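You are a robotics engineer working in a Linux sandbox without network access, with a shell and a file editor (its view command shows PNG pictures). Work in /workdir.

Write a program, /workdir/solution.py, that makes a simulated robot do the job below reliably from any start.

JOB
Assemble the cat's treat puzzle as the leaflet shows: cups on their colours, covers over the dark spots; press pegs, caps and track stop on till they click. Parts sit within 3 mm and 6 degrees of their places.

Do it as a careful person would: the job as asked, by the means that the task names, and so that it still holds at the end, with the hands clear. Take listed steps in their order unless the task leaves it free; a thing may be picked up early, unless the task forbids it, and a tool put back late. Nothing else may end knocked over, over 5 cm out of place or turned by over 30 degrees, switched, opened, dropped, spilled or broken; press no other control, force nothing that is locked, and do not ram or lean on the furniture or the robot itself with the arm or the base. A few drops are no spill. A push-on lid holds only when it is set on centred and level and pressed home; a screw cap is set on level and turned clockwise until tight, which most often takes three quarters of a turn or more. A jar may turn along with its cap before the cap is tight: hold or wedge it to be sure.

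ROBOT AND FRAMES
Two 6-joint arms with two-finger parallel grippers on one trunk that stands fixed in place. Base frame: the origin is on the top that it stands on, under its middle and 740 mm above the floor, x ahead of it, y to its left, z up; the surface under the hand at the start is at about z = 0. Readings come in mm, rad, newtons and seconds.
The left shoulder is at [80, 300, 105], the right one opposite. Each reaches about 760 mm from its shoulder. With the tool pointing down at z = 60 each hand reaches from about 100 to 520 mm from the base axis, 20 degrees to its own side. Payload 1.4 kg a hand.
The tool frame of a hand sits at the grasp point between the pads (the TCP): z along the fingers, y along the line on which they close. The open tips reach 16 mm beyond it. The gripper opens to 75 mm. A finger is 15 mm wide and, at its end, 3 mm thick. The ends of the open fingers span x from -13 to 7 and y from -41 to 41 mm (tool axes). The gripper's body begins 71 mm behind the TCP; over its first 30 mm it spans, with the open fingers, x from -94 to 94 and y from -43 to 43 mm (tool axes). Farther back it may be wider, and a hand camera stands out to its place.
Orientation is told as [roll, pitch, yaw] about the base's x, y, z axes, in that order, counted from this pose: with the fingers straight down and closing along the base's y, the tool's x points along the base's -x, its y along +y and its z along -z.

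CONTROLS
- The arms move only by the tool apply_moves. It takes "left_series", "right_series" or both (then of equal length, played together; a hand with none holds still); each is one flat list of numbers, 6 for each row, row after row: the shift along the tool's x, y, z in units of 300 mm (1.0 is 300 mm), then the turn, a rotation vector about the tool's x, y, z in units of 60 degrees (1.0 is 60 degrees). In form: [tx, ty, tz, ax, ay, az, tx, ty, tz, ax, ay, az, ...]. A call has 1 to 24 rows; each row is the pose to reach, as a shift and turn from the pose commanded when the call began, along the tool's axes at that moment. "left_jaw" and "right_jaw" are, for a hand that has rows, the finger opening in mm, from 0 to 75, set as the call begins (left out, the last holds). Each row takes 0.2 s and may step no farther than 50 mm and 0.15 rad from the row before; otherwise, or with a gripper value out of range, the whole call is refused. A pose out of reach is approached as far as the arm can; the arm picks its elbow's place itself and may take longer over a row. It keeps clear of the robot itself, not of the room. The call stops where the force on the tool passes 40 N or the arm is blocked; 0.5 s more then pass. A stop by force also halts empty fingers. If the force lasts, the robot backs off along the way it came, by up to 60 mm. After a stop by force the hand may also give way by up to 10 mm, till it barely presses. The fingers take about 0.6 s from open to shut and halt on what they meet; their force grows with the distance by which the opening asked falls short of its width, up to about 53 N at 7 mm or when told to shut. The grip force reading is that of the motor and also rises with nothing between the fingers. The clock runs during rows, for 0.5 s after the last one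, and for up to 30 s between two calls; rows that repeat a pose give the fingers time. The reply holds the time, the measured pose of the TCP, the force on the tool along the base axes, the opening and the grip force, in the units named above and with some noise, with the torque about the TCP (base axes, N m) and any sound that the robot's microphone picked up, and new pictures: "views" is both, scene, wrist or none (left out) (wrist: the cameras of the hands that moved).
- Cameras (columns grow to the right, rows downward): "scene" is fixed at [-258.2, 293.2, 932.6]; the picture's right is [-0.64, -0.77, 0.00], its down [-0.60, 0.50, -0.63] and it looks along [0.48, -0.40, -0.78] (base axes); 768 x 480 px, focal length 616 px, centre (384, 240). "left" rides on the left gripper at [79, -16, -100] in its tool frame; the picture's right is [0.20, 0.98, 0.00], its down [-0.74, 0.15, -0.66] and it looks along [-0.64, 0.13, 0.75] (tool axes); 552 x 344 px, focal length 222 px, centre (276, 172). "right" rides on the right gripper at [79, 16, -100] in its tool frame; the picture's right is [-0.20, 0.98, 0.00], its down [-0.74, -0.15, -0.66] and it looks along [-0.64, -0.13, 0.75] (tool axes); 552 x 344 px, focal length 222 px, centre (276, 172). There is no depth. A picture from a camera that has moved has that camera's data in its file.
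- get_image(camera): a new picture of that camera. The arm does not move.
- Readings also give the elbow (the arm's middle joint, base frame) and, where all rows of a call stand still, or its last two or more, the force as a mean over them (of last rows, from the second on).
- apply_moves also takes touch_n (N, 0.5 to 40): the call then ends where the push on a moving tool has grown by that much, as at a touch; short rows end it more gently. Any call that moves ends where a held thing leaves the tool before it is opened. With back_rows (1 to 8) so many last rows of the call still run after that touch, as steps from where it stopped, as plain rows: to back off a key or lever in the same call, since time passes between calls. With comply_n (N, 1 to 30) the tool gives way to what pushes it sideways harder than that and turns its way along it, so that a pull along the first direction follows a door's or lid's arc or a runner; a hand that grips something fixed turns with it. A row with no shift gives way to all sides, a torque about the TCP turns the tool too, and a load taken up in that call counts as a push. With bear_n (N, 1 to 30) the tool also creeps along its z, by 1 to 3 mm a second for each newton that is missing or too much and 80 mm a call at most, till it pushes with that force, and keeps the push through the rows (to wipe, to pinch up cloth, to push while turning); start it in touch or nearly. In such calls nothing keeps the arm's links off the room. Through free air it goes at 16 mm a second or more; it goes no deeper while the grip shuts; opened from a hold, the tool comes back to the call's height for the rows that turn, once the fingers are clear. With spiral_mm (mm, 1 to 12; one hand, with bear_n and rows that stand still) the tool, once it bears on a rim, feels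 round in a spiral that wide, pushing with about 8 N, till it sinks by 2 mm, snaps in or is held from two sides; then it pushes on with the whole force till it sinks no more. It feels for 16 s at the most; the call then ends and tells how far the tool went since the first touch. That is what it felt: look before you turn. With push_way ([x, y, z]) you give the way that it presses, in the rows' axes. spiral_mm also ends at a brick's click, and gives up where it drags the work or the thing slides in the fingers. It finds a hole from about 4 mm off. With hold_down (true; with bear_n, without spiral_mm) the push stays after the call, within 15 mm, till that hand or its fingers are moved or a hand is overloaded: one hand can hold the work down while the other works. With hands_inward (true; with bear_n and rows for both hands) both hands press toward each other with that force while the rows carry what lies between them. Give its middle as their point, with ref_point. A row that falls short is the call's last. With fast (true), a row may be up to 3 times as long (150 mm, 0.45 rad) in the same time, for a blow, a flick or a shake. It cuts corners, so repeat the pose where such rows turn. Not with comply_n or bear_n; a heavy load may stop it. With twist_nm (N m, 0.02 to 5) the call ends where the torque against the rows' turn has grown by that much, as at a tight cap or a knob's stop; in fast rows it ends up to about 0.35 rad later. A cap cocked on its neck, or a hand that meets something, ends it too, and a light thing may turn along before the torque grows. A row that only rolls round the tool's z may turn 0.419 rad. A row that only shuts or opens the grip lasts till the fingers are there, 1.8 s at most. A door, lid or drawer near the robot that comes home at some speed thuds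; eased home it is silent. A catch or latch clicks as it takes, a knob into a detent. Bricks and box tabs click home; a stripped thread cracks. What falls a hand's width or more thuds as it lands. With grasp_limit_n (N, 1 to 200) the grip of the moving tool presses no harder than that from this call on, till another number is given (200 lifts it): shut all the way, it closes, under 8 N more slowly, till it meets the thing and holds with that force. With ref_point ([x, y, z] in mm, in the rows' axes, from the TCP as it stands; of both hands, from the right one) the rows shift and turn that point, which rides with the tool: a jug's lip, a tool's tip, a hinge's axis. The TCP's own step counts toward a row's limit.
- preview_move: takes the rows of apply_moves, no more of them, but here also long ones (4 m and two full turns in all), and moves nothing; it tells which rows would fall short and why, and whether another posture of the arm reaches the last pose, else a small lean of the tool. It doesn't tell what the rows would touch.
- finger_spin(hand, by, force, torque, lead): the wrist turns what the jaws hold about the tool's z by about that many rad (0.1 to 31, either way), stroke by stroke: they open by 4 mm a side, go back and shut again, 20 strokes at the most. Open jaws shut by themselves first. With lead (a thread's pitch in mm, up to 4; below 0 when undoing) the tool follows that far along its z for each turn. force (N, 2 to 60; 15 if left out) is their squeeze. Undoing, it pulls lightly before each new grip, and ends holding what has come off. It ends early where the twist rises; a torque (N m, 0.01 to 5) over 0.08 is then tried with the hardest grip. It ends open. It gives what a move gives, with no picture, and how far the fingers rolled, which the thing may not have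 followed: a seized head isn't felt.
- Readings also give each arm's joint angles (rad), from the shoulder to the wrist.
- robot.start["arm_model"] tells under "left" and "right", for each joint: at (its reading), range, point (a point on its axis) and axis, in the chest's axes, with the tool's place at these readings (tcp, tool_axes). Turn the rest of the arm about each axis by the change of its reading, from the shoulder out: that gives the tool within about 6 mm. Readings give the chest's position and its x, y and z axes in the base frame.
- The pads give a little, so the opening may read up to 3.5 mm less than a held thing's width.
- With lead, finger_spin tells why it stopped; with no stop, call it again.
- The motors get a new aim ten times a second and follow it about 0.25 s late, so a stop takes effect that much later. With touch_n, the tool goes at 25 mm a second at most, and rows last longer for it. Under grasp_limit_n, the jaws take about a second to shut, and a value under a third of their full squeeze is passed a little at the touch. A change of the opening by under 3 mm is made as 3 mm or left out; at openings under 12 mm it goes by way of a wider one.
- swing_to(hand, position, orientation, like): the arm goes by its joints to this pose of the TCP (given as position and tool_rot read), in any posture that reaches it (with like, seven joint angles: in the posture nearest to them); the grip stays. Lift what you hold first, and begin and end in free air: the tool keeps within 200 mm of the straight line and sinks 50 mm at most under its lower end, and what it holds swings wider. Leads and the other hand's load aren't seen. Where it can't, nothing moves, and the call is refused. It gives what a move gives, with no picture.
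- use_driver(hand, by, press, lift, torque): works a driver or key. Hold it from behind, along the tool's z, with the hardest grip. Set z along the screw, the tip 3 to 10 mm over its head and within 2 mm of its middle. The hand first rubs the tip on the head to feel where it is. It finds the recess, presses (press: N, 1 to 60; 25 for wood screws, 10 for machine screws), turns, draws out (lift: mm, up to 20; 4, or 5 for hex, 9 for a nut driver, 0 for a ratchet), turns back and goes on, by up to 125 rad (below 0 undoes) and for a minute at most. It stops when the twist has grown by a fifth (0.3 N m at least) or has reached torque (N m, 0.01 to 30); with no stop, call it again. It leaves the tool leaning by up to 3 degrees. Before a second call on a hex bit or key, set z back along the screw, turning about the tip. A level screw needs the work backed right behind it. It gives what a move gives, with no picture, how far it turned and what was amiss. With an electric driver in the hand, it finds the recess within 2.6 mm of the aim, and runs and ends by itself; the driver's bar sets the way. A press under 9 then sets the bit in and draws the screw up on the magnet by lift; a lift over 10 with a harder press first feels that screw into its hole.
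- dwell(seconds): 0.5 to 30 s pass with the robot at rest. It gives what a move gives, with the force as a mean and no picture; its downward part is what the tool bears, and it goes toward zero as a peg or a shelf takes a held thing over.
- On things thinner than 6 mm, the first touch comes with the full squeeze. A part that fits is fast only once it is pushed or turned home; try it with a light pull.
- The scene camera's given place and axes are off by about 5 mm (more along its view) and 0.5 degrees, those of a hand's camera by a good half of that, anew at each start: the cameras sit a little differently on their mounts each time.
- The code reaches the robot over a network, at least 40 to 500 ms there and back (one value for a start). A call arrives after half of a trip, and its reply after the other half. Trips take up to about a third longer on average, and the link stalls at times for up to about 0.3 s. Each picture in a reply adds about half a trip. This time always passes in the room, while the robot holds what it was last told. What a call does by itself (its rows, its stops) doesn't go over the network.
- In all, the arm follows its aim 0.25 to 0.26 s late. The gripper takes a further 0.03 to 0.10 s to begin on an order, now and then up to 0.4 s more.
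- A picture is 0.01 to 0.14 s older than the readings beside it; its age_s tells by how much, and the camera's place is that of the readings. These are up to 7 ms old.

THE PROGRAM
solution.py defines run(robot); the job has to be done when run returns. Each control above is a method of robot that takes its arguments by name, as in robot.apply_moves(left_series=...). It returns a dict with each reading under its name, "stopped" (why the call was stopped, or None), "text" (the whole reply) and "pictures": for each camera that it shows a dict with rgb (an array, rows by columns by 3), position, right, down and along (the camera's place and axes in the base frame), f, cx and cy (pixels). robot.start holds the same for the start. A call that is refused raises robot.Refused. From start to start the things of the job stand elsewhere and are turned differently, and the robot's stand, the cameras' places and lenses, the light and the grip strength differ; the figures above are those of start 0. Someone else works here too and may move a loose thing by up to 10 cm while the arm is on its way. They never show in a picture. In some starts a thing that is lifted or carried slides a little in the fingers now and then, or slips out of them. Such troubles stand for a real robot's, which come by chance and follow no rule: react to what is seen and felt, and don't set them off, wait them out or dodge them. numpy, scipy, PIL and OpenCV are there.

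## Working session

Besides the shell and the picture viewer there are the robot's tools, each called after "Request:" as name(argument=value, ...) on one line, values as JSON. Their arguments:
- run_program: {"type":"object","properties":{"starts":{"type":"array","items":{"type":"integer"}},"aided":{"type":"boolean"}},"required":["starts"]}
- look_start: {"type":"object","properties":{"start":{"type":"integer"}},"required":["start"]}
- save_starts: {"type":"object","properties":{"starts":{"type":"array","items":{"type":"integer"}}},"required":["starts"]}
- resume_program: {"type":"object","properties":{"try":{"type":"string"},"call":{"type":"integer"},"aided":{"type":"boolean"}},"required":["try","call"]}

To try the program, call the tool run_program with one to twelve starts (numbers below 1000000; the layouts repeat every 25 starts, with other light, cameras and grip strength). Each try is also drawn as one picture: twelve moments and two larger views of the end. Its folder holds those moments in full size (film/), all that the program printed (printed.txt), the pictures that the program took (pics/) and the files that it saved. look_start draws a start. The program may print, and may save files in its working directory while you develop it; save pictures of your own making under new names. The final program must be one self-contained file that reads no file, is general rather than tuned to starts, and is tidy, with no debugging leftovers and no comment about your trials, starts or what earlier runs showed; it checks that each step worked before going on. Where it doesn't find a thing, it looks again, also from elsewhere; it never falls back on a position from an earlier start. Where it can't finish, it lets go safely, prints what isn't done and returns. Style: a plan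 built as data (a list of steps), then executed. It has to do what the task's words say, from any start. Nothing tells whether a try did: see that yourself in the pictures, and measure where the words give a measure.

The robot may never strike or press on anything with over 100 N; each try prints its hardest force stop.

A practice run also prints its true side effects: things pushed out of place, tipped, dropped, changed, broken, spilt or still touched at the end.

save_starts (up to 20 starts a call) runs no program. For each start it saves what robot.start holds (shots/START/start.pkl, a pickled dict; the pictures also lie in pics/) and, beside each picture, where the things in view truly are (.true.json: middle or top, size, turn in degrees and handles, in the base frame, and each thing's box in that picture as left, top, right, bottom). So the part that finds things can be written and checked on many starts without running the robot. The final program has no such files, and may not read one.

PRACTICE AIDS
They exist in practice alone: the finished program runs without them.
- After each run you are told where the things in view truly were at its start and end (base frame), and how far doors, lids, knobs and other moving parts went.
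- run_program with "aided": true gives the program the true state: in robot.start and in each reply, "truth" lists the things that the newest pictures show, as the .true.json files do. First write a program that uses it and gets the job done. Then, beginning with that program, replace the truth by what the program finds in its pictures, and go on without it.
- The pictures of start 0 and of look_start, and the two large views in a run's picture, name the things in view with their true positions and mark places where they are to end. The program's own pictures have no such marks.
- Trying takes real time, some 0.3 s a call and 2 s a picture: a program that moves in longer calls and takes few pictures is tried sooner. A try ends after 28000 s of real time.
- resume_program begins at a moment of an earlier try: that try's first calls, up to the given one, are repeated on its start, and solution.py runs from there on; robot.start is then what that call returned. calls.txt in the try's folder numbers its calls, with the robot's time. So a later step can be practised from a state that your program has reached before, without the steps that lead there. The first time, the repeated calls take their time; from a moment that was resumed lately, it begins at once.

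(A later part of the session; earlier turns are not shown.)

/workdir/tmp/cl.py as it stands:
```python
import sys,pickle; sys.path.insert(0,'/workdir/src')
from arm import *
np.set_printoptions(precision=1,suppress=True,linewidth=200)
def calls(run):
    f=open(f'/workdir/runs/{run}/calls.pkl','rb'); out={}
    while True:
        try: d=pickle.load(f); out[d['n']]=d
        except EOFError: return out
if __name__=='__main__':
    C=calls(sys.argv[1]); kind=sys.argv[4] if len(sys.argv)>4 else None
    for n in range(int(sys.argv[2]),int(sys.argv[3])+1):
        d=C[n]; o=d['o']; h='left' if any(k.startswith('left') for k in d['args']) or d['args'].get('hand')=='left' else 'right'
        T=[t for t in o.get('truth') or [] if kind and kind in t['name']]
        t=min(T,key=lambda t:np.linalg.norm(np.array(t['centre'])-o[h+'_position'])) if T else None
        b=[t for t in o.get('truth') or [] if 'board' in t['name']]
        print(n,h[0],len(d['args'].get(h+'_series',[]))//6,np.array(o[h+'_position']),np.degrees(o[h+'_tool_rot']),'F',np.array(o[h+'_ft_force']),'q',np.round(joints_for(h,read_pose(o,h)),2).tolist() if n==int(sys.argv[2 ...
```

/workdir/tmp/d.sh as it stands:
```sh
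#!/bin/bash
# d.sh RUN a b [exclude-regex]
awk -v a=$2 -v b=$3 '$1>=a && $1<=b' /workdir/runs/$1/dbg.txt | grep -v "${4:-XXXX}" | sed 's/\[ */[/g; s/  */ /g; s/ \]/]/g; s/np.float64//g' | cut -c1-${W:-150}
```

```bash
cd /workdir/tmp; W=150 ./d.sh 035_start120 117 131 ; python cl.py 035_start120 121 130 slider | cut -c1-200; G=0.8 python v.py 035_start120 4 50 3 o124 o126 o127 o130
```

```text
117 board 622/767 [319.9 -292.9 265.9]
117 DONE 74/95 c0.92 [0.8 -0.8 -0.] true [0.2 0.6 0.] t0 y0
117 ===== slider 3 clock 389 cpu 73
117 take right cost 5.5 lean 15 roll 0 open 32 [344.7 -713.4 15.9] 0
118 part ['74/81', '73/81', '53/84', '54/84'] [0.5 2.7 -0.6] axis 85 ('true', array([-6.8, 1.3, -0.7]), -95.0, 0)
123 grasp [0.8 -0.1 1.1] opening 17.1 50.0
124 held 15/89 [-0. 0. -0.] [-0. -0. -0.] 
126 held 31/89 [0. -0. -0.] [0. -0. 0.1] 
126 board 626/679 [320.3 -293. 266.1]
129 slider down -2.8
130 held 43/117 [0. -0. 0.] [0. -0. 0.] 
130 board 623/673 [320.2 -293.2 266.1]
130 shoved 60.5 0.0 [58.9 -0.4 1.] true [61.9 -1.9 3.] t1 y-29
131 held 44/106 [-0. -0. -0.] [0. -0. -0.] 
131 board 607/666 [320.1 -293.1 266.1]
131 shoved 47.5 0.0 [49. 2.2 0.9] true [51.7 0.6 3.] t1 y-29
121 r 2 [ 352.5 -716.5   36.3] [-1.5 17.3 56.1] F [ 0.9 -1.1 -0.8] q [-0.78, 0.87, 1.02, 1.17, -0.29, -1.78] 31.9 ([352.0, -711.0, 16.0], 0) [322.0, -295.0]
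122 r 2 [ 352.9 -716.5   36.5] [-1.6 17.3 56.4] F [ 0.  -0.1 -0.2] q  31.9 ([353.0, -712.0, 16.0], 0) [322.0, -295.0]
123 r 3 [ 351.9 -717.9   38.7] [-1.6 17.8 56.3] F [-1.9  1.  -0.1] q  17.1 ([355.0, -708.0, 16.0], 1) [322.0, -295.0]
124 r 5 [ 351.2 -717.2   80. ] [-2.3 17.  55.6] F [-1.9  2.4 -0.7] q  17.1 ([356.0, -706.0, 58.0], 1) [322.0, -295.0]
125 r 24 [ 255.5 -335.2  100.2] [   4.5   12.4 -112.9] F [-0.3 -2.2  0.1] q  17.1 ([257.0, -332.0, 86.0], 3) [322.0, -295.0]
126 r 3 [ 253.  -325.8   88.4] [   2.8   14.2 -121.6] F [ 0.9 -1.7  0.6] q  17.1 ([254.0, -322.0, 74.0], 1) [322.0, -295.0]
127 r 3 [ 253.2 -328.2   66.4] [   1.9   14.6 -121.8] F [0.7 0.3 0. ] q  17.1 ([255.0, -323.0, 52.0], 1) [322.0, -295.0]
128 r 4 [ 253.1 -326.6   60.7] [   1.8   14.6 -121.4] F [-0.3 -1.3  4.9] q  17.1 ([255.0, -323.0, 47.0], 1) [322.0, -295.0]
129 r 4 [ 254.3 -326.2   60.5] [   2.1   15.  -121.2] F [-0.8 -2.1  5.7] q  17.1 ([256.0, -322.0, 47.0], 1) [322.0, -295.0]
130 r 3 [ 252.9 -318.5   63.6] [   2.2   14.8 -121.6] F [ 0.4 -1.5  0.2] q  17.1 ([255.0, -315.0, 49.0], 1) [322.0, -295.0]Traceback (most recent call last):
  File "/workdir/tmp/v.py", line 12, in <module>
    f,d=kept(run,a.lstrip('o')); px=centre(d); im=d['rgb']; s=1
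        ~~~~^^^^^^^^^^^^^^^^^^^
  File "/workdir/tmp/v.py", line 5, in kept
    f=sorted(glob.glob(f'/workdir/runs/{run}/k/{int(n):04d}_*'))[0]; return f,pickle.load(open(f,'rb'))
      ~~~~~~~~~~~~~~~~~~~~~~~~~~~~~~~~~~~~~~~~~~~~~~~~~~~~~~~~~~^^^
IndexError: list index out of range
```

View /workdir/tmp/a.png

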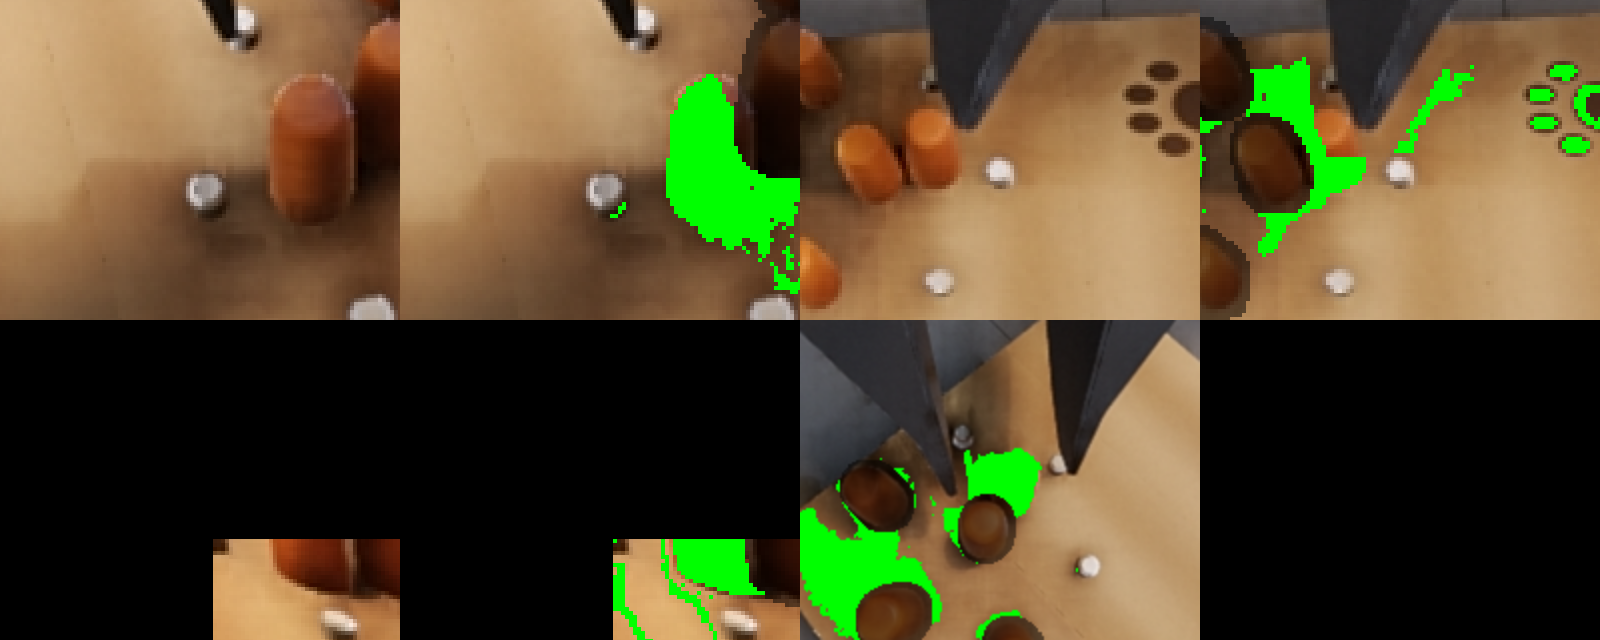

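```bash
cd /workdir/tmp; G=0.8 python v.py 035_start120 4 55 3 o118 o124 o126 o130; W=150 ./d.sh 035_start120 259 380 "board \|held\|search black \[\]" | head -40
```

```text
259 INJECT track stop [61.8 -54.7 51.2]
259 TROUBLE the part slipped out
261 search black [(array([286., -325., 40.]), (1.0)), (array([209., -308., 10.]), (0.03)), (array([391., -327., 26.]), (0.0))]
261 take right cost 19.1 lean 37 roll 0 open 34 [285.6 -324.5 40.] 1
263 any way 2 0.98 1.00
263 part ['61/63', '60/63', '62/62'] [-0.2 1.8 -2.6] axis -138 ('true', array([-2.3, 1.8, -2.6]), -47.0, 90)
265 grasp [1.2 0.7 -0.5] opening 19.5 22.0
269 down at 30.1
269 TROUBLE the place is not free
273 down at 2.3
275 take right cost 0.0 lean 0 roll 0 open 34 [120.1 -674.3 21.] 0
276 part ['51/51', '51/51', '51/51'] [-2.5 2. 0.] axis -49 ('true', array([-7.4, 3.7, 0.]), 116.0, 180)
276 end 42 ratio 0.15
276 take right cost 39.8 lean 37 roll 0 open 34 [117.6 -672.3 21.] 2
278 part ['13/32', '12/33', '17/32'] [0.5 -5.6 -0.] axis 134 ('true', array([-7. , -1.9, 0.]), 116.0, 180)
278 TROUBLE the part is not where it was
284 search black [(array([49., -1017., 10.]), (0.0))]
284 search black [(array([49., -1017., 10.]), (0.0))]
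284 search black [(array([49., -1017., 10.]), (0.0))]
285 search black [(array([49., -1017., 10.]), (0.0))]
287 search black [(array([49., -1017., 10.]), (0.0))]
287 search black [(array([49., -1017., 10.]), (0.0))]
287 search black [(array([49., -1017., 10.]), (0.0))]
288 search black [(array([49., -1017., 10.]), (0.0))]
289 search black [(array([49., -1017., 10.]), (0.0)), (array([373., -250., 28.]), (0.0))]
291 search black [(array([49., -1017., 10.]), (0.0)), (array([373., -250., 28.]), (0.0))]
293 search black [(array([49., -1017., 10.]), (0.0)), (array([373., -250., 28.]), (0.0))]
295 search black [(array([49., -1017., 10.]), (0.0)), (array([373., -250., 28.]), (0.0))]
297 search black [(array([454., 418., 11.]), (0.77)), (array([49., -1017., 10.]), (0.0)), (array([373., -250., 28.]), (0.0))]
297 take left cost 20.0 lean -45 roll 0 open 34 [454.4 417.6 10.7] 1
300 part ['2/57', '4/55'] [3.2 1.6 0.2] axis -85 ('true', array([333.9, 1095.3, -10.2]), 116.0, 180)
300 TROUBLE the part is not where it was
303 search black [(array([176., 406., 21.]), (0.21)), (array([219., 413., 10.]), (0.0))]
303 search black [(array([176., 406., 21.]), (0.21)), (array([219., 413., 10.]), (0.0))]
303 search black [(array([176., 406., 21.]), (0.21)), (array([219., 413., 10.]), (0.0))]
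304 search black [(array([176., 406., 21.]), (0.21)), (array([219., 413., 10.]), (0.0))]
306 search black [(array([176., 406., 21.]), (0.21)), (array([219., 413., 10.]), (0.0)), (array([481., 410., 10.]), (0.0))]
306 search black [(array([176., 406., 21.]), (0.21)), (array([219., 413., 10.]), (0.0)), (array([481., 410., 10.]), (0.0))]
306 search black [(array([176., 406., 21.]), (0.21)), (array([219., 413., 10.]), (0.0)), (array([481., 410., 10.]), (0.0))]
308 search black [(array([437., -254., 10.]), (0.63)), (array([176., 406., 21.]), (0.21)), (array([219., 413., 10.]), (0.0))]
```

View /workdir/tmp/a.png

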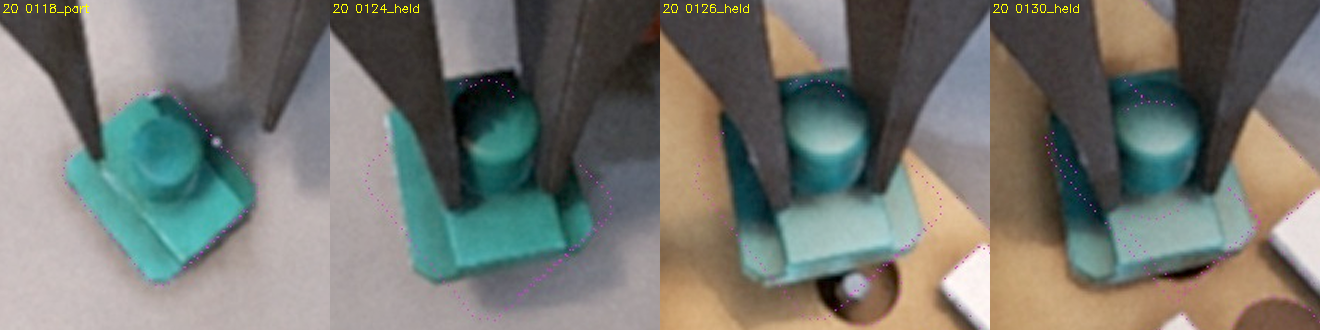

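```bash
cd /workdir/tmp; G=0.7 python v.py 035_start120 5 50 3 o278 o422 o434 o476 035_start121 o261; ls ../runs/035_start120/k | awk -F_ '$1>=415 && $1<=480' | tr '\n' ' '; W=150 ./d.sh 035_start120 415 600 "board \|held\|search .* \[\]\|sink\|press" | awk '!/search/ || c++<0 || 1' | uniq -f1 | awk '/search/{s=$0; next} {if(s) print s; s=""; print}' | head -70
```

```text
0419_part.pkl 0420_part.pkl 0426_part.pkl 0427_part.pkl 0434_part.pkl 0437_part.pkl 0441_held.pkl 0442_held.pkl 0447_part.pkl 0451_part.pkl 0460_part.pkl 0466_held.pkl 0476_part.pkl 415 INJECT cover 2 [-109.6 18.8 54.4]
415 TROUBLE the part slipped out
418 search purple [(array([403., -180., 28.]), (1.35))]
418 take right cost 3.6 lean 0 roll 0 open 28 [402.8 -179.8 28.3] 0
419 any way 3 0.50 0.89
419 part ['35/104', '36/107', '52/114', '23/126', '100/118'] [-17.5 42.1 11.7] axis -75 ('true', array([1.7, 4.1, 18.7]), -75.0, 171)
419 take right cost 0.0 lean 0 roll 0 open 28 [397.7 -181.9 45.7] 0
420 any way 3 0.89 0.92
420 part ['85/111', '87/112', '53/108', '55/109', '91/111'] [0.6 1.1 0.1] axis -75 ('true', array([2.3, 5.2, 18.7]), -75.0, 171)
422 grasp [0.5 0.1 -0.6] opening 0.0 38.4
423 TROUBLE the fingers did not close on the part
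425 take right cost 0.1 lean 0 roll 0 open 28 [398.3 -180.8 45.7] 0
426 any way 1 0.85 0.94
426 part ['94/114', '98/114', '52/109', '50/111', '108/115'] [0.4 -1. -2.1] axis -76 ('true', array([-1.5, 3.6, 18.]), -75.0, 171)
426 take right cost 0.0 lean 0 roll 0 open 28 [394.5 -182.4 45.] 0
427 any way 2 0.95 0.96
427 part ['104/111', '103/110', '57/111', '44/111', '107/112'] [1. -1.1 0.] axis -76 ('true', array([-0.6, 2.5, 18.]), -75.0, 171)
430 grasp [1. -0.2 1.3] opening 0.0 38.3
431 TROUBLE the fingers did not close on the part
433 take right cost 1.0 lean 0 roll 0 open 28 [395.4 -183.5 45.] 0
434 any way 1 0.86 0.91
434 part ['101/114', '102/114', '36/113', '39/112', '102/118'] [0.1 0.6 -0.5] axis -76 ('true', array([-0.7, 3.1, 17.5]), -75.0, 171)
434 TROUBLE the part is not where it was
436 search purple [(array([392., -185., 30.]), (0.75))]
436 take right cost 61.6 lean -44 roll -5 open 46 [392. -185. 30.1] 2
437 any way 2 0.76 0.76
437 part ['40/96', '43/101', '28/108', '27/99', '52/89'] [-0.4 -0. 1.3] axis -76 ('true', array([-4.5, 1.1, 3.9]), -75.0, 171)
440 grasp [-0.2 0.1 0.2] opening 32.9 50.2
444 down at 0.1
446 take right cost 1.5 lean 0 roll 0 open 28 [294.8 52.6 13.] 0
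447 part ['16/124', '1/122', '3/116', '4/116', '16/124'] [6.8 6.4 0.] axis 118 ('true', array([7.2, -45.9, 2.]), 84.0, 120)
447 TROUBLE the part is not where it was
449 search purple [(array([301., 109., 12.]), (1.0))]
449 take right cost 57.5 lean 20 roll 13 open 28 [300.9 109.1 11.9] 1
451 part ['101/110', '100/110', '21/113', '21/102', '101/110'] [-0.4 2.1 -0.5] axis -7 ('true', array([2. , 2.9, 0.3]), 84.0, 120)
456 miss [7.1 2. -17.4 -0. -0. 0.]
456 TROUBLE the hand did not get down to the part
458 FAILED cover 2
458 ===== cap 1 clock 1425 cpu 263
458 take right cost 4.7 lean 15 roll 0 open 36 [248.5 171.7 9.] 0
460 part ['48/50', '49/50'] [2.1 -1.4 0.1] axis 0 ('true', array([4.6, 2.3, 0.1]), -117.0, 0)
462 table at -0.9
465 grasp [0.7 -0.3 1.8] opening 20.5 50.3
469 INJECT cap 1 [-159.7 1.8 44.7]
469 TROUBLE the part slipped out
473 search white [(array([360., -104., 9.]), (0.77)), (array([75., -163., 11.]), (0.03)), (array([57., -83., 11.]), (0.02))]
473 take left cost 23.3 lean -45 roll 0 open 36 [359.7 -104.5 8.9] 0
476 part ['11/52', '10/55', '11/52'] [4.4 -22.5 1.1] axis -0 ('true', array([5.1, -20.9, -0.9]), 175.0, 96)
476 TROUBLE the part is not where it was
509 search white [(array([185., -522., 11.]), (0.37)), (array([269., -584., 11.]), (0.18)), (array([384., 452., 11.]), (0.11))]
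510 part ['14/51', '12/50', '25/40'] [-4.6 -12.9 0.] axis 29 ('true', array([-179.2, -427.7, 0.1]), 175.0, 96)
510 TROUBLE the part is not where it was
535 search white [(array([75., 482., 11.]), (0.82)), (array([479., -168., 11.]), (0.33)), (array([401., 448., 11.]), (0.23))]
535 TROUBLE there is no way to move the part
537 take right cost 1.8 lean 0 roll 0 open 36 [419.3 -78.6 9.] 0
540 part ['47/53', '47/53'] [-1.6 1.4 0.] axis -1 ('true', array([-0.3, 1.7, 0.1]), -161.0, 0)
542 table at -0.7
544 grasp [-0.4 0.4 1.2] opening 20.5 49.9
548 aimed [-0.2 -0.2] [-0.8 0.5 11.7] tilt 0.3 bias [0. 0. 0.]
550 in [-0.2 -0.1 2.1] true [-0.3 1.1 3.] t2
553 !! right joints allow a turn about the tool's z of: [0.175, -4.014] / heard: snap
556 DONE 43/43 c0.99 [-0.5 0.1 0.] true [-0.3 1.1 0.] t0
556 ===== cap 2 clock 1819 cpu 330
556 TROUBLE there is no way to move the part
568 FAILED cap 2
568 ===== peg 1 clock 1862 cpu 356
568 take right cost 74.7 lean 12 roll -21 open 30 [119.9 -364.8 8.7] 1
569 part ['50/53', '52/53', '38/52', '37/52'] [-1. -0.4 -0.] axis 85 ('true', array([-4.2, 3.8, 0.7]), 85.0, 94)
570 !! right hand out of reach, approached as far as the arm can: row 3 (row 3: the arm would meet the robot's body; short by 15.0 mm and 0.0 rad) / r
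571 !! right hand out of reach, approached as far as the arm can: row 1 (row 1: the arm would meet the robot's body; short by 13.0 mm and 0.017 rad) /Traceback (most recent call last):
  File "/workdir/tmp/v.py", line 12, in <module>
    f,d=kept(run,a.lstrip('o')); px=centre(d); im=d['rgb']; s=1
        ~~~~^^^^^^^^^^^^^^^^^^^
  File "/workdir/tmp/v.py", line 5, in kept
    f=sorted(glob.glob(f'/workdir/runs/{run}/k/{int(n):04d}_*'))[0]; return f,pickle.load(open(f,'rb'))
      ~~~~~~~~~~~~~~~~~~~~~~~~~~~~~~~~~~~~~~~~~~~~~~~~~~~~~~~~~~^^^
IndexError: list index out of range
```

```bash
cd /workdir/tmp; G=0.7 python v.py 035_start120 4 60 3 o278 o434 o476 035_start121 o261; W=210 ./d.sh 035_start120 568 590 "board \|held"; W=210 ./d.sh 035_start120 940 977 "board \|held" | head -24
```

```text
568 FAILED cap 2
568 ===== peg 1 clock 1862 cpu 356
568 take right cost 74.7 lean 12 roll -21 open 30 [119.9 -364.8 8.7] 1
569 part ['50/53', '52/53', '38/52', '37/52'] [-1. -0.4 -0.] axis 85 ('true', array([-4.2, 3.8, 0.7]), 85.0, 94)
570 !! right hand out of reach, approached as far as the arm can: row 3 (row 3: the arm would meet the robot's body; short by 15.0 mm and 0.0 rad) / right joints allow a turn about the tool's z of: [0.524, -
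571 !! right hand out of reach, approached as far as the arm can: row 1 (row 1: the arm would meet the robot's body; short by 13.0 mm and 0.017 rad) / right joints allow a turn about the tool's z of: [0.524,
571 table at 22.2
571 TROUBLE the table is not where it should be
573 take right cost 88.9 lean 12 roll -21 open 30 [118.8 -365.2 8.7] 1
575 part ['51/53', '51/53', '42/52', '42/52', '51/53'] [-0.2 0.2 -0.] axis 84 ('true', array([-4.2, 3.9, 0.7]), 85.0, 94)
576 !! right hand out of reach, approached as far as the arm can: row 3 (row 3: the arm would meet the robot's body; short by 16.0 mm and 0.0 rad) / right joints allow a turn about the tool's z of: [0.524, -
577 !! right hand out of reach, approached as far as the arm can: row 1 (row 1: the arm would meet the robot's body; short by 14.0 mm and 0.017 rad) / right joints allow a turn about the tool's z of: [0.524,
577 table at 23.2
577 TROUBLE the table is not where it should be
579 take right cost 33.8 lean -15 roll 0 open 31 [95.2 -477.2 8.6] 1
581 part ['56/56', '56/56', '35/60', '35/60'] [0.2 -0.5 -0.] axis -29 ('true', array([-4.5, 3.5, 0.6]), -28.0, 94)
583 table at -0.5
585 grasp [-1.1 0.9 -0.2] opening 16.4 24.9
589 down at 38.3
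589 TROUBLE the place is not free
942 DONE 31/44 c0.95 [0.9 1.2 -0.] true [0.5 41.5 0.5] t1
942 ===== peg 7 clock 2766 cpu 443
942 take right cost 102.7 lean 12 roll -21 open 30 [118.8 -365.1 8.7] 1
943 part ['51/53', '51/53', '36/52', '36/52', '51/53'] [-0.1 -0. -0.] axis 85 ('true', array([-4.4, 3.9, 0.7]), 85.0, 94)
944 !! right hand out of reach, approached as far as the arm can: row 3 (row 3: the arm would meet the robot's body; short by 16.0 mm and 0.0 rad) / right joints allow a turn about the tool's z of: [0.524, -
945 !! right hand out of reach, approached as far as the arm can: row 1 (row 1: the arm would meet the robot's body; short by 13.0 mm and 0.017 rad) / right joints allow a turn about the tool's z of: [0.524,
945 table at 22.9
945 TROUBLE the table is not where it should be
947 take right cost 117.7 lean 4 roll -21 open 30 [118.6 -365.1 8.7] 1
949 part ['54/54', '54/54', '38/52', '39/52', '54/54'] [-0.4 -0.2 -0.] axis 84 ('true', array([-4.7, 3.7, 0.7]), 85.0, 94)
950 !! right hand out of reach, approached as far as the arm can: row 3 (row 3: the arm would meet the robot's body; short by 5.0 mm and 0.0 rad) / right joints allow a turn about the tool's z of: [0.349, -0
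951 !! right hand out of reach, approached as far as the arm can: row 1 (row 1: the arm would meet the robot's body; short by 10.0 mm and 0.017 rad) / right joints allow a turn about the tool's z of: [0.349,
951 table at 13.3
951 TROUBLE the table is not where it should be
953 take right cost 134.9 lean 4 roll -21 open 30 [118.3 -365.3 8.7] 1
955 part ['48/51', '48/51', '38/49', '37/49', '48/51'] [0.2 0.5 -0.] axis 84 ('true', array([-4.3, 4.2, 0.6]), 85.0, 94)
956 !! right hand out of reach, approached as far as the arm can: row 4 (row 4: the arm would meet the robot's body; short by 6.0 mm and 0.0 rad) / right joints allow a turn about the tool's z of: [0.175, 0.
957 !! right hand out of reach, approached as far as the arm can: row 1 (row 1: the arm would meet the robot's body; short by 9.0 mm and 0.017 rad) / right joints allow a turn about the tool's z of: [0.175, 
957 table at 9.3
957 TROUBLE the table is not where it should be
959 take right cost 140.8 lean 12 roll -21 open 30 [118.7 -364.8 8.6] 1
961 part ['51/53', '51/53', '38/52', '38/52', '51/53'] [0.7 -0.2 -0.] axis 85 ('true', array([-4. , 4. , 0.6]), 85.0, 94)
962 !! right hand out of reach, approached as far as the arm can: row 3 (row 3: the arm would meet the robot's body; short by 10.0 mm and 0.0 rad) / right joints allow a turn about the tool's z of: [0.349, -
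963 !! right hand out of reach, approached as far as the arm can: row 1 (row 1: the arm would meet the robot's body; short by 11.0 mm and 0.017 rad) / right joints allow a turn about the tool's z of: [0.349,
```

View /workdir/tmp/a.png

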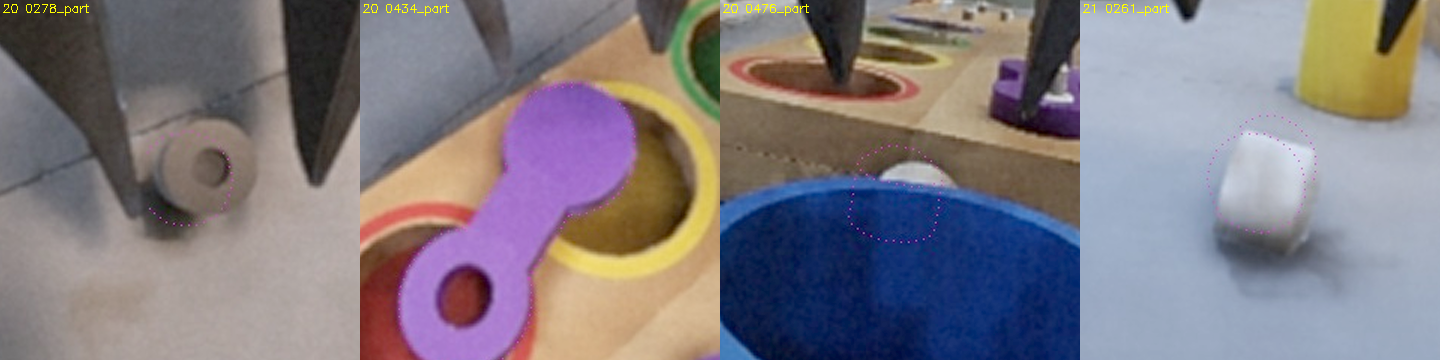

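```bash
cd /workdir/tmp; f(){ W=140 ./d.sh $1 $2 $3 "board \|held\|search .* \[\]\|sink\|press" | awk '/search/{s=$0; next} {if(s) print s; s=""; print}' | uniq -f1; }; f 035_start121 241 292; echo; f 035_start122 213 249; echo; f 035_start123 955 990; echo; f 035_start122 105 140
```

```text
241 INJECT cap 1 [-152.6 -33.9 60.5]
241 TROUBLE the part slipped out
245 search white [(array([257., 512., 9.]), (1.32)), (array([636., 509., 11.]), (0.0)), (array([341., 477., 39.]), (0.0))]
245 take left cost 3.3 lean 0 roll 0 open 36 [256.9 512. 9.] 0
246 part ['29/53', '29/53', '40/42'] [-5.7 4.6 11.] axis -34 ('true', array([1.7, 1.5, 0.]), -128.0, 96)
246 take left cost 69.6 lean -4 roll 0 open 35 [258.6 511.5 11.] 1
247 any way 3 0.91 0.96
247 part ['19/51', '35/53', '39/42'] [-0.6 -0.4 2.3] axis -36 ('true', array([1. , 1. , 1.5]), -128.0, 96)
247 take left cost 69.6 lean -4 roll 0 open 35 [257.9 511. 12.6] 1
248 any way 3 0.93 0.94
248 part ['18/51', '34/54', '38/42'] [0.2 -0.5 0.6] axis -36 ('true', array([1.2, 0.5, 2.2]), -128.0, 96)
250 table at -0.3
254 grasp [0.3 -0.7 -0.4] opening 17.4 21.4
258 down at -1.2
260 take left cost 22.3 lean -45 roll 0 open 36 [159.4 609.6 11.] 1
261 part ['24/58', '9/64', '24/58'] [13.8 -1.5 0.2] axis 161 ('true', array([14.3, 1.7, 0.3]), 163.0, 96)
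261 TROUBLE the part is not where it was
289 search white [(array([370., -450., 11.]), (0.69)), (array([626., 487., 11.]), (0.51)), (array([441., -148., 11.]), (0.2))]
289 TROUBLE there is no way to move the part
291 take left cost 2.6 lean 0 roll 0 open 36 [498.6 433.1 9.] 0

213 INJECT track stop [-78.9 61. 52.5]
213 TROUBLE the part slipped out
239 search black [(array([715., -219., 10.]), (1.0)), (array([675., -218., 10.]), (0.6)), (array([152., 74., 10.]), (0.23))]
239 TROUBLE there is no way to move the part
249 FAILED track stop
249 ===== cover 1 clock 646 cpu 138
249 take left cost 6.6 lean 15 roll 0 open 28 [289.3 473.4 13.1] 0

956 grasp [0.3 -0.4 0.3] opening 12.5 56.8
961 DONE 73/111 c0.63 [-0.7 2.8 0.] true [0. 0. 0.] t0 y5
961 TROUBLE the part is still off its place
964 DONE 73/113 c0.63 [-0.8 2.7 0.] true [0. 0. 0.] t0 y5
966 grasp [1. -0.3 -0.2] opening 12.5 56.5
971 DONE 72/111 c0.64 [-0.4 2. 0.] true [0. 0. 0.] t0 y4
971 TROUBLE the part is still off its place
974 DONE 101/107 c0.76 [-0.2 2. -0.] true [0. 0. 0.] t0 y4
976 grasp [0.2 0.7 -0.2] opening 12.5 56.9
979 DONE 104/107 c0.74 [-0.4 0.9 -0.] true [0. 0. 0.] t0 y1
979 ===== cover 2 clock 2317 cpu 326
980 DONE 95/112 c0.64 [-0.4 -0.9 -0.1] true [0. -1. 0.] t0 y0
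980 ===== cap 1 clock 2320 cpu 327
980 ===== cap 2 clock 2320 cpu 327
980 ===== peg 1 clock 2320 cpu 327
980 ===== peg 2 clock 2320 cpu 327
980 ===== peg 3 clock 2320 cpu 327
980 ===== peg 4 clock 2320 cpu 327
980 ===== peg 5 clock 2320 cpu 327
980 ===== peg 6 clock 2320 cpu 327
980 ===== peg 7 clock 2320 cpu 327
980 ===== red cup clock 2320 cpu 327
980 ===== yellow cup clock 2320 cpu 327
980 ===== green cup clock 2320 cpu 327
980 ===== blue cup clock 2320 cpu 327
981 END clock 2325 cpu 327

105 INJECT slider 3 [-66.2 100.2 54.]
105 TROUBLE the part slipped out
108 search teal [(array([214., -31., 14.]), (1.0))]
108 take left cost 56.1 lean 28 roll 0 open 32 [213.6 -31.3 14.3] 1
111 part ['78/82', '79/82', '31/77', '31/80', '79/82'] [-2.9 -1.4 -0.2] axis -144 ('true', array([-3.4, -1.5, 0.1]), -54.0, 113)
118 grasp [0.7 -1.2 0.4] opening 0.0 14.3
119 TROUBLE the fingers did not close on the part
121 take left cost 54.7 lean 28 roll 0 open 32 [210.6 -32.5 14.1] 1
122 part ['14/89', '9/92', '17/88', '5/81', '17/88'] [-16.1 4.7 0.] axis -62 ('true', array([-19.6, -15.2, 0.1]), -78.0, 113)
122 TROUBLE the part is not where it was
126 search teal [(array([230., -17., 14.]), (1.22))]
126 take left cost 59.3 lean 28 roll -6 open 27 [230. -16.9 14.3] 1
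128 part ['72/80', '72/78', '23/68', '21/77', '72/80'] [2. -0.7 -0.2] axis -168 ('true', array([-1. , -0.6, 0.1]), -78.0, 113)
133 miss [-2.3 9.3 -7. 0. 0. 0.]
133 TROUBLE the hand did not get down to the part
135 take left cost 57.6 lean 28 roll -6 open 32 [232. -17.6 14.1] 1
136 part ['64/87', '64/86', '30/75', '21/68', '64/87'] [1.9 4.1 -0.2] axis -168 ('true', array([-2.1, -2.3, -0.1]), -77.0, 113)
136 take left cost 60.1 lean 28 roll -12 open 32 [233.9 -13.3 13.9] 1
137 part ['58/80', '58/80', '16/73', '18/60', '58/80'] [1.6 0.9 -0.2] axis -168 ('true', array([-0.5, -1.5, -0.3]), -77.0, 113)
```

```bash
cd /workdir; ls; wc -l src/*.py; cat build.py
```

```text
build.py
dev_stub.py
drop_stub.py
exp
pics
resume_stub.py
runs
shots
solution.py
solution_v5.py
src
src_v1
src_v2
src_v3
src_v4
src_v5
src_v6
start0
tmp
   356 src/arm.py
    97 src/debug.py
    66 src/find.py
   216 src/fitting.py
   204 src/handle.py
   258 src/job.py
   118 src/kin.py
    64 src/models.py
   178 src/plan.py
   169 src/room.py
   253 src/see.py
   182 src/spot.py
   151 src/survey.py
   184 src/world.py
  2496 total
"build.py [out]: concatenate src into one file"
import re,sys,ast
names='kin see models arm find world spot room plan handle survey fitting job'.split()
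body=[]
for n in names:
    for l in open(f'/workdir/src/{n}.py').read().split('\n'):
        if l.endswith('#D') or re.match(r'(from \w[\w.]* import|import )',l): continue
        body.append(l)
    body.append('')
head=open('/workdir/src/head.txt').read()
text=head+'\n'.join(body)
text=re.sub(r'\n+# -{20,}','\n\n\n# '+'-'*64,text); text=re.sub(r'\n{4,}','\n\n\n',text).rstrip()+'\n'
tree=ast.parse(text); assert 'dbg' not in text
defs=[n.name for n in ast.walk(tree) if isinstance(n,(ast.FunctionDef,ast.ClassDef))]+[t.id for n in tree.body if isinstance(n,ast.Assign) for t in n.targets if isinstance(t,ast.Name)]
print('unused:',[d for d in defs if len(re.findall(r'\b%s\b'%d,text))<2],'lines',text.count('\n'),'longest',max(map(len,text.split('\n'))))
open(sys.argv[1] if len(sys.argv)>1 else '/workdir/solution.py','w').write(text)
```

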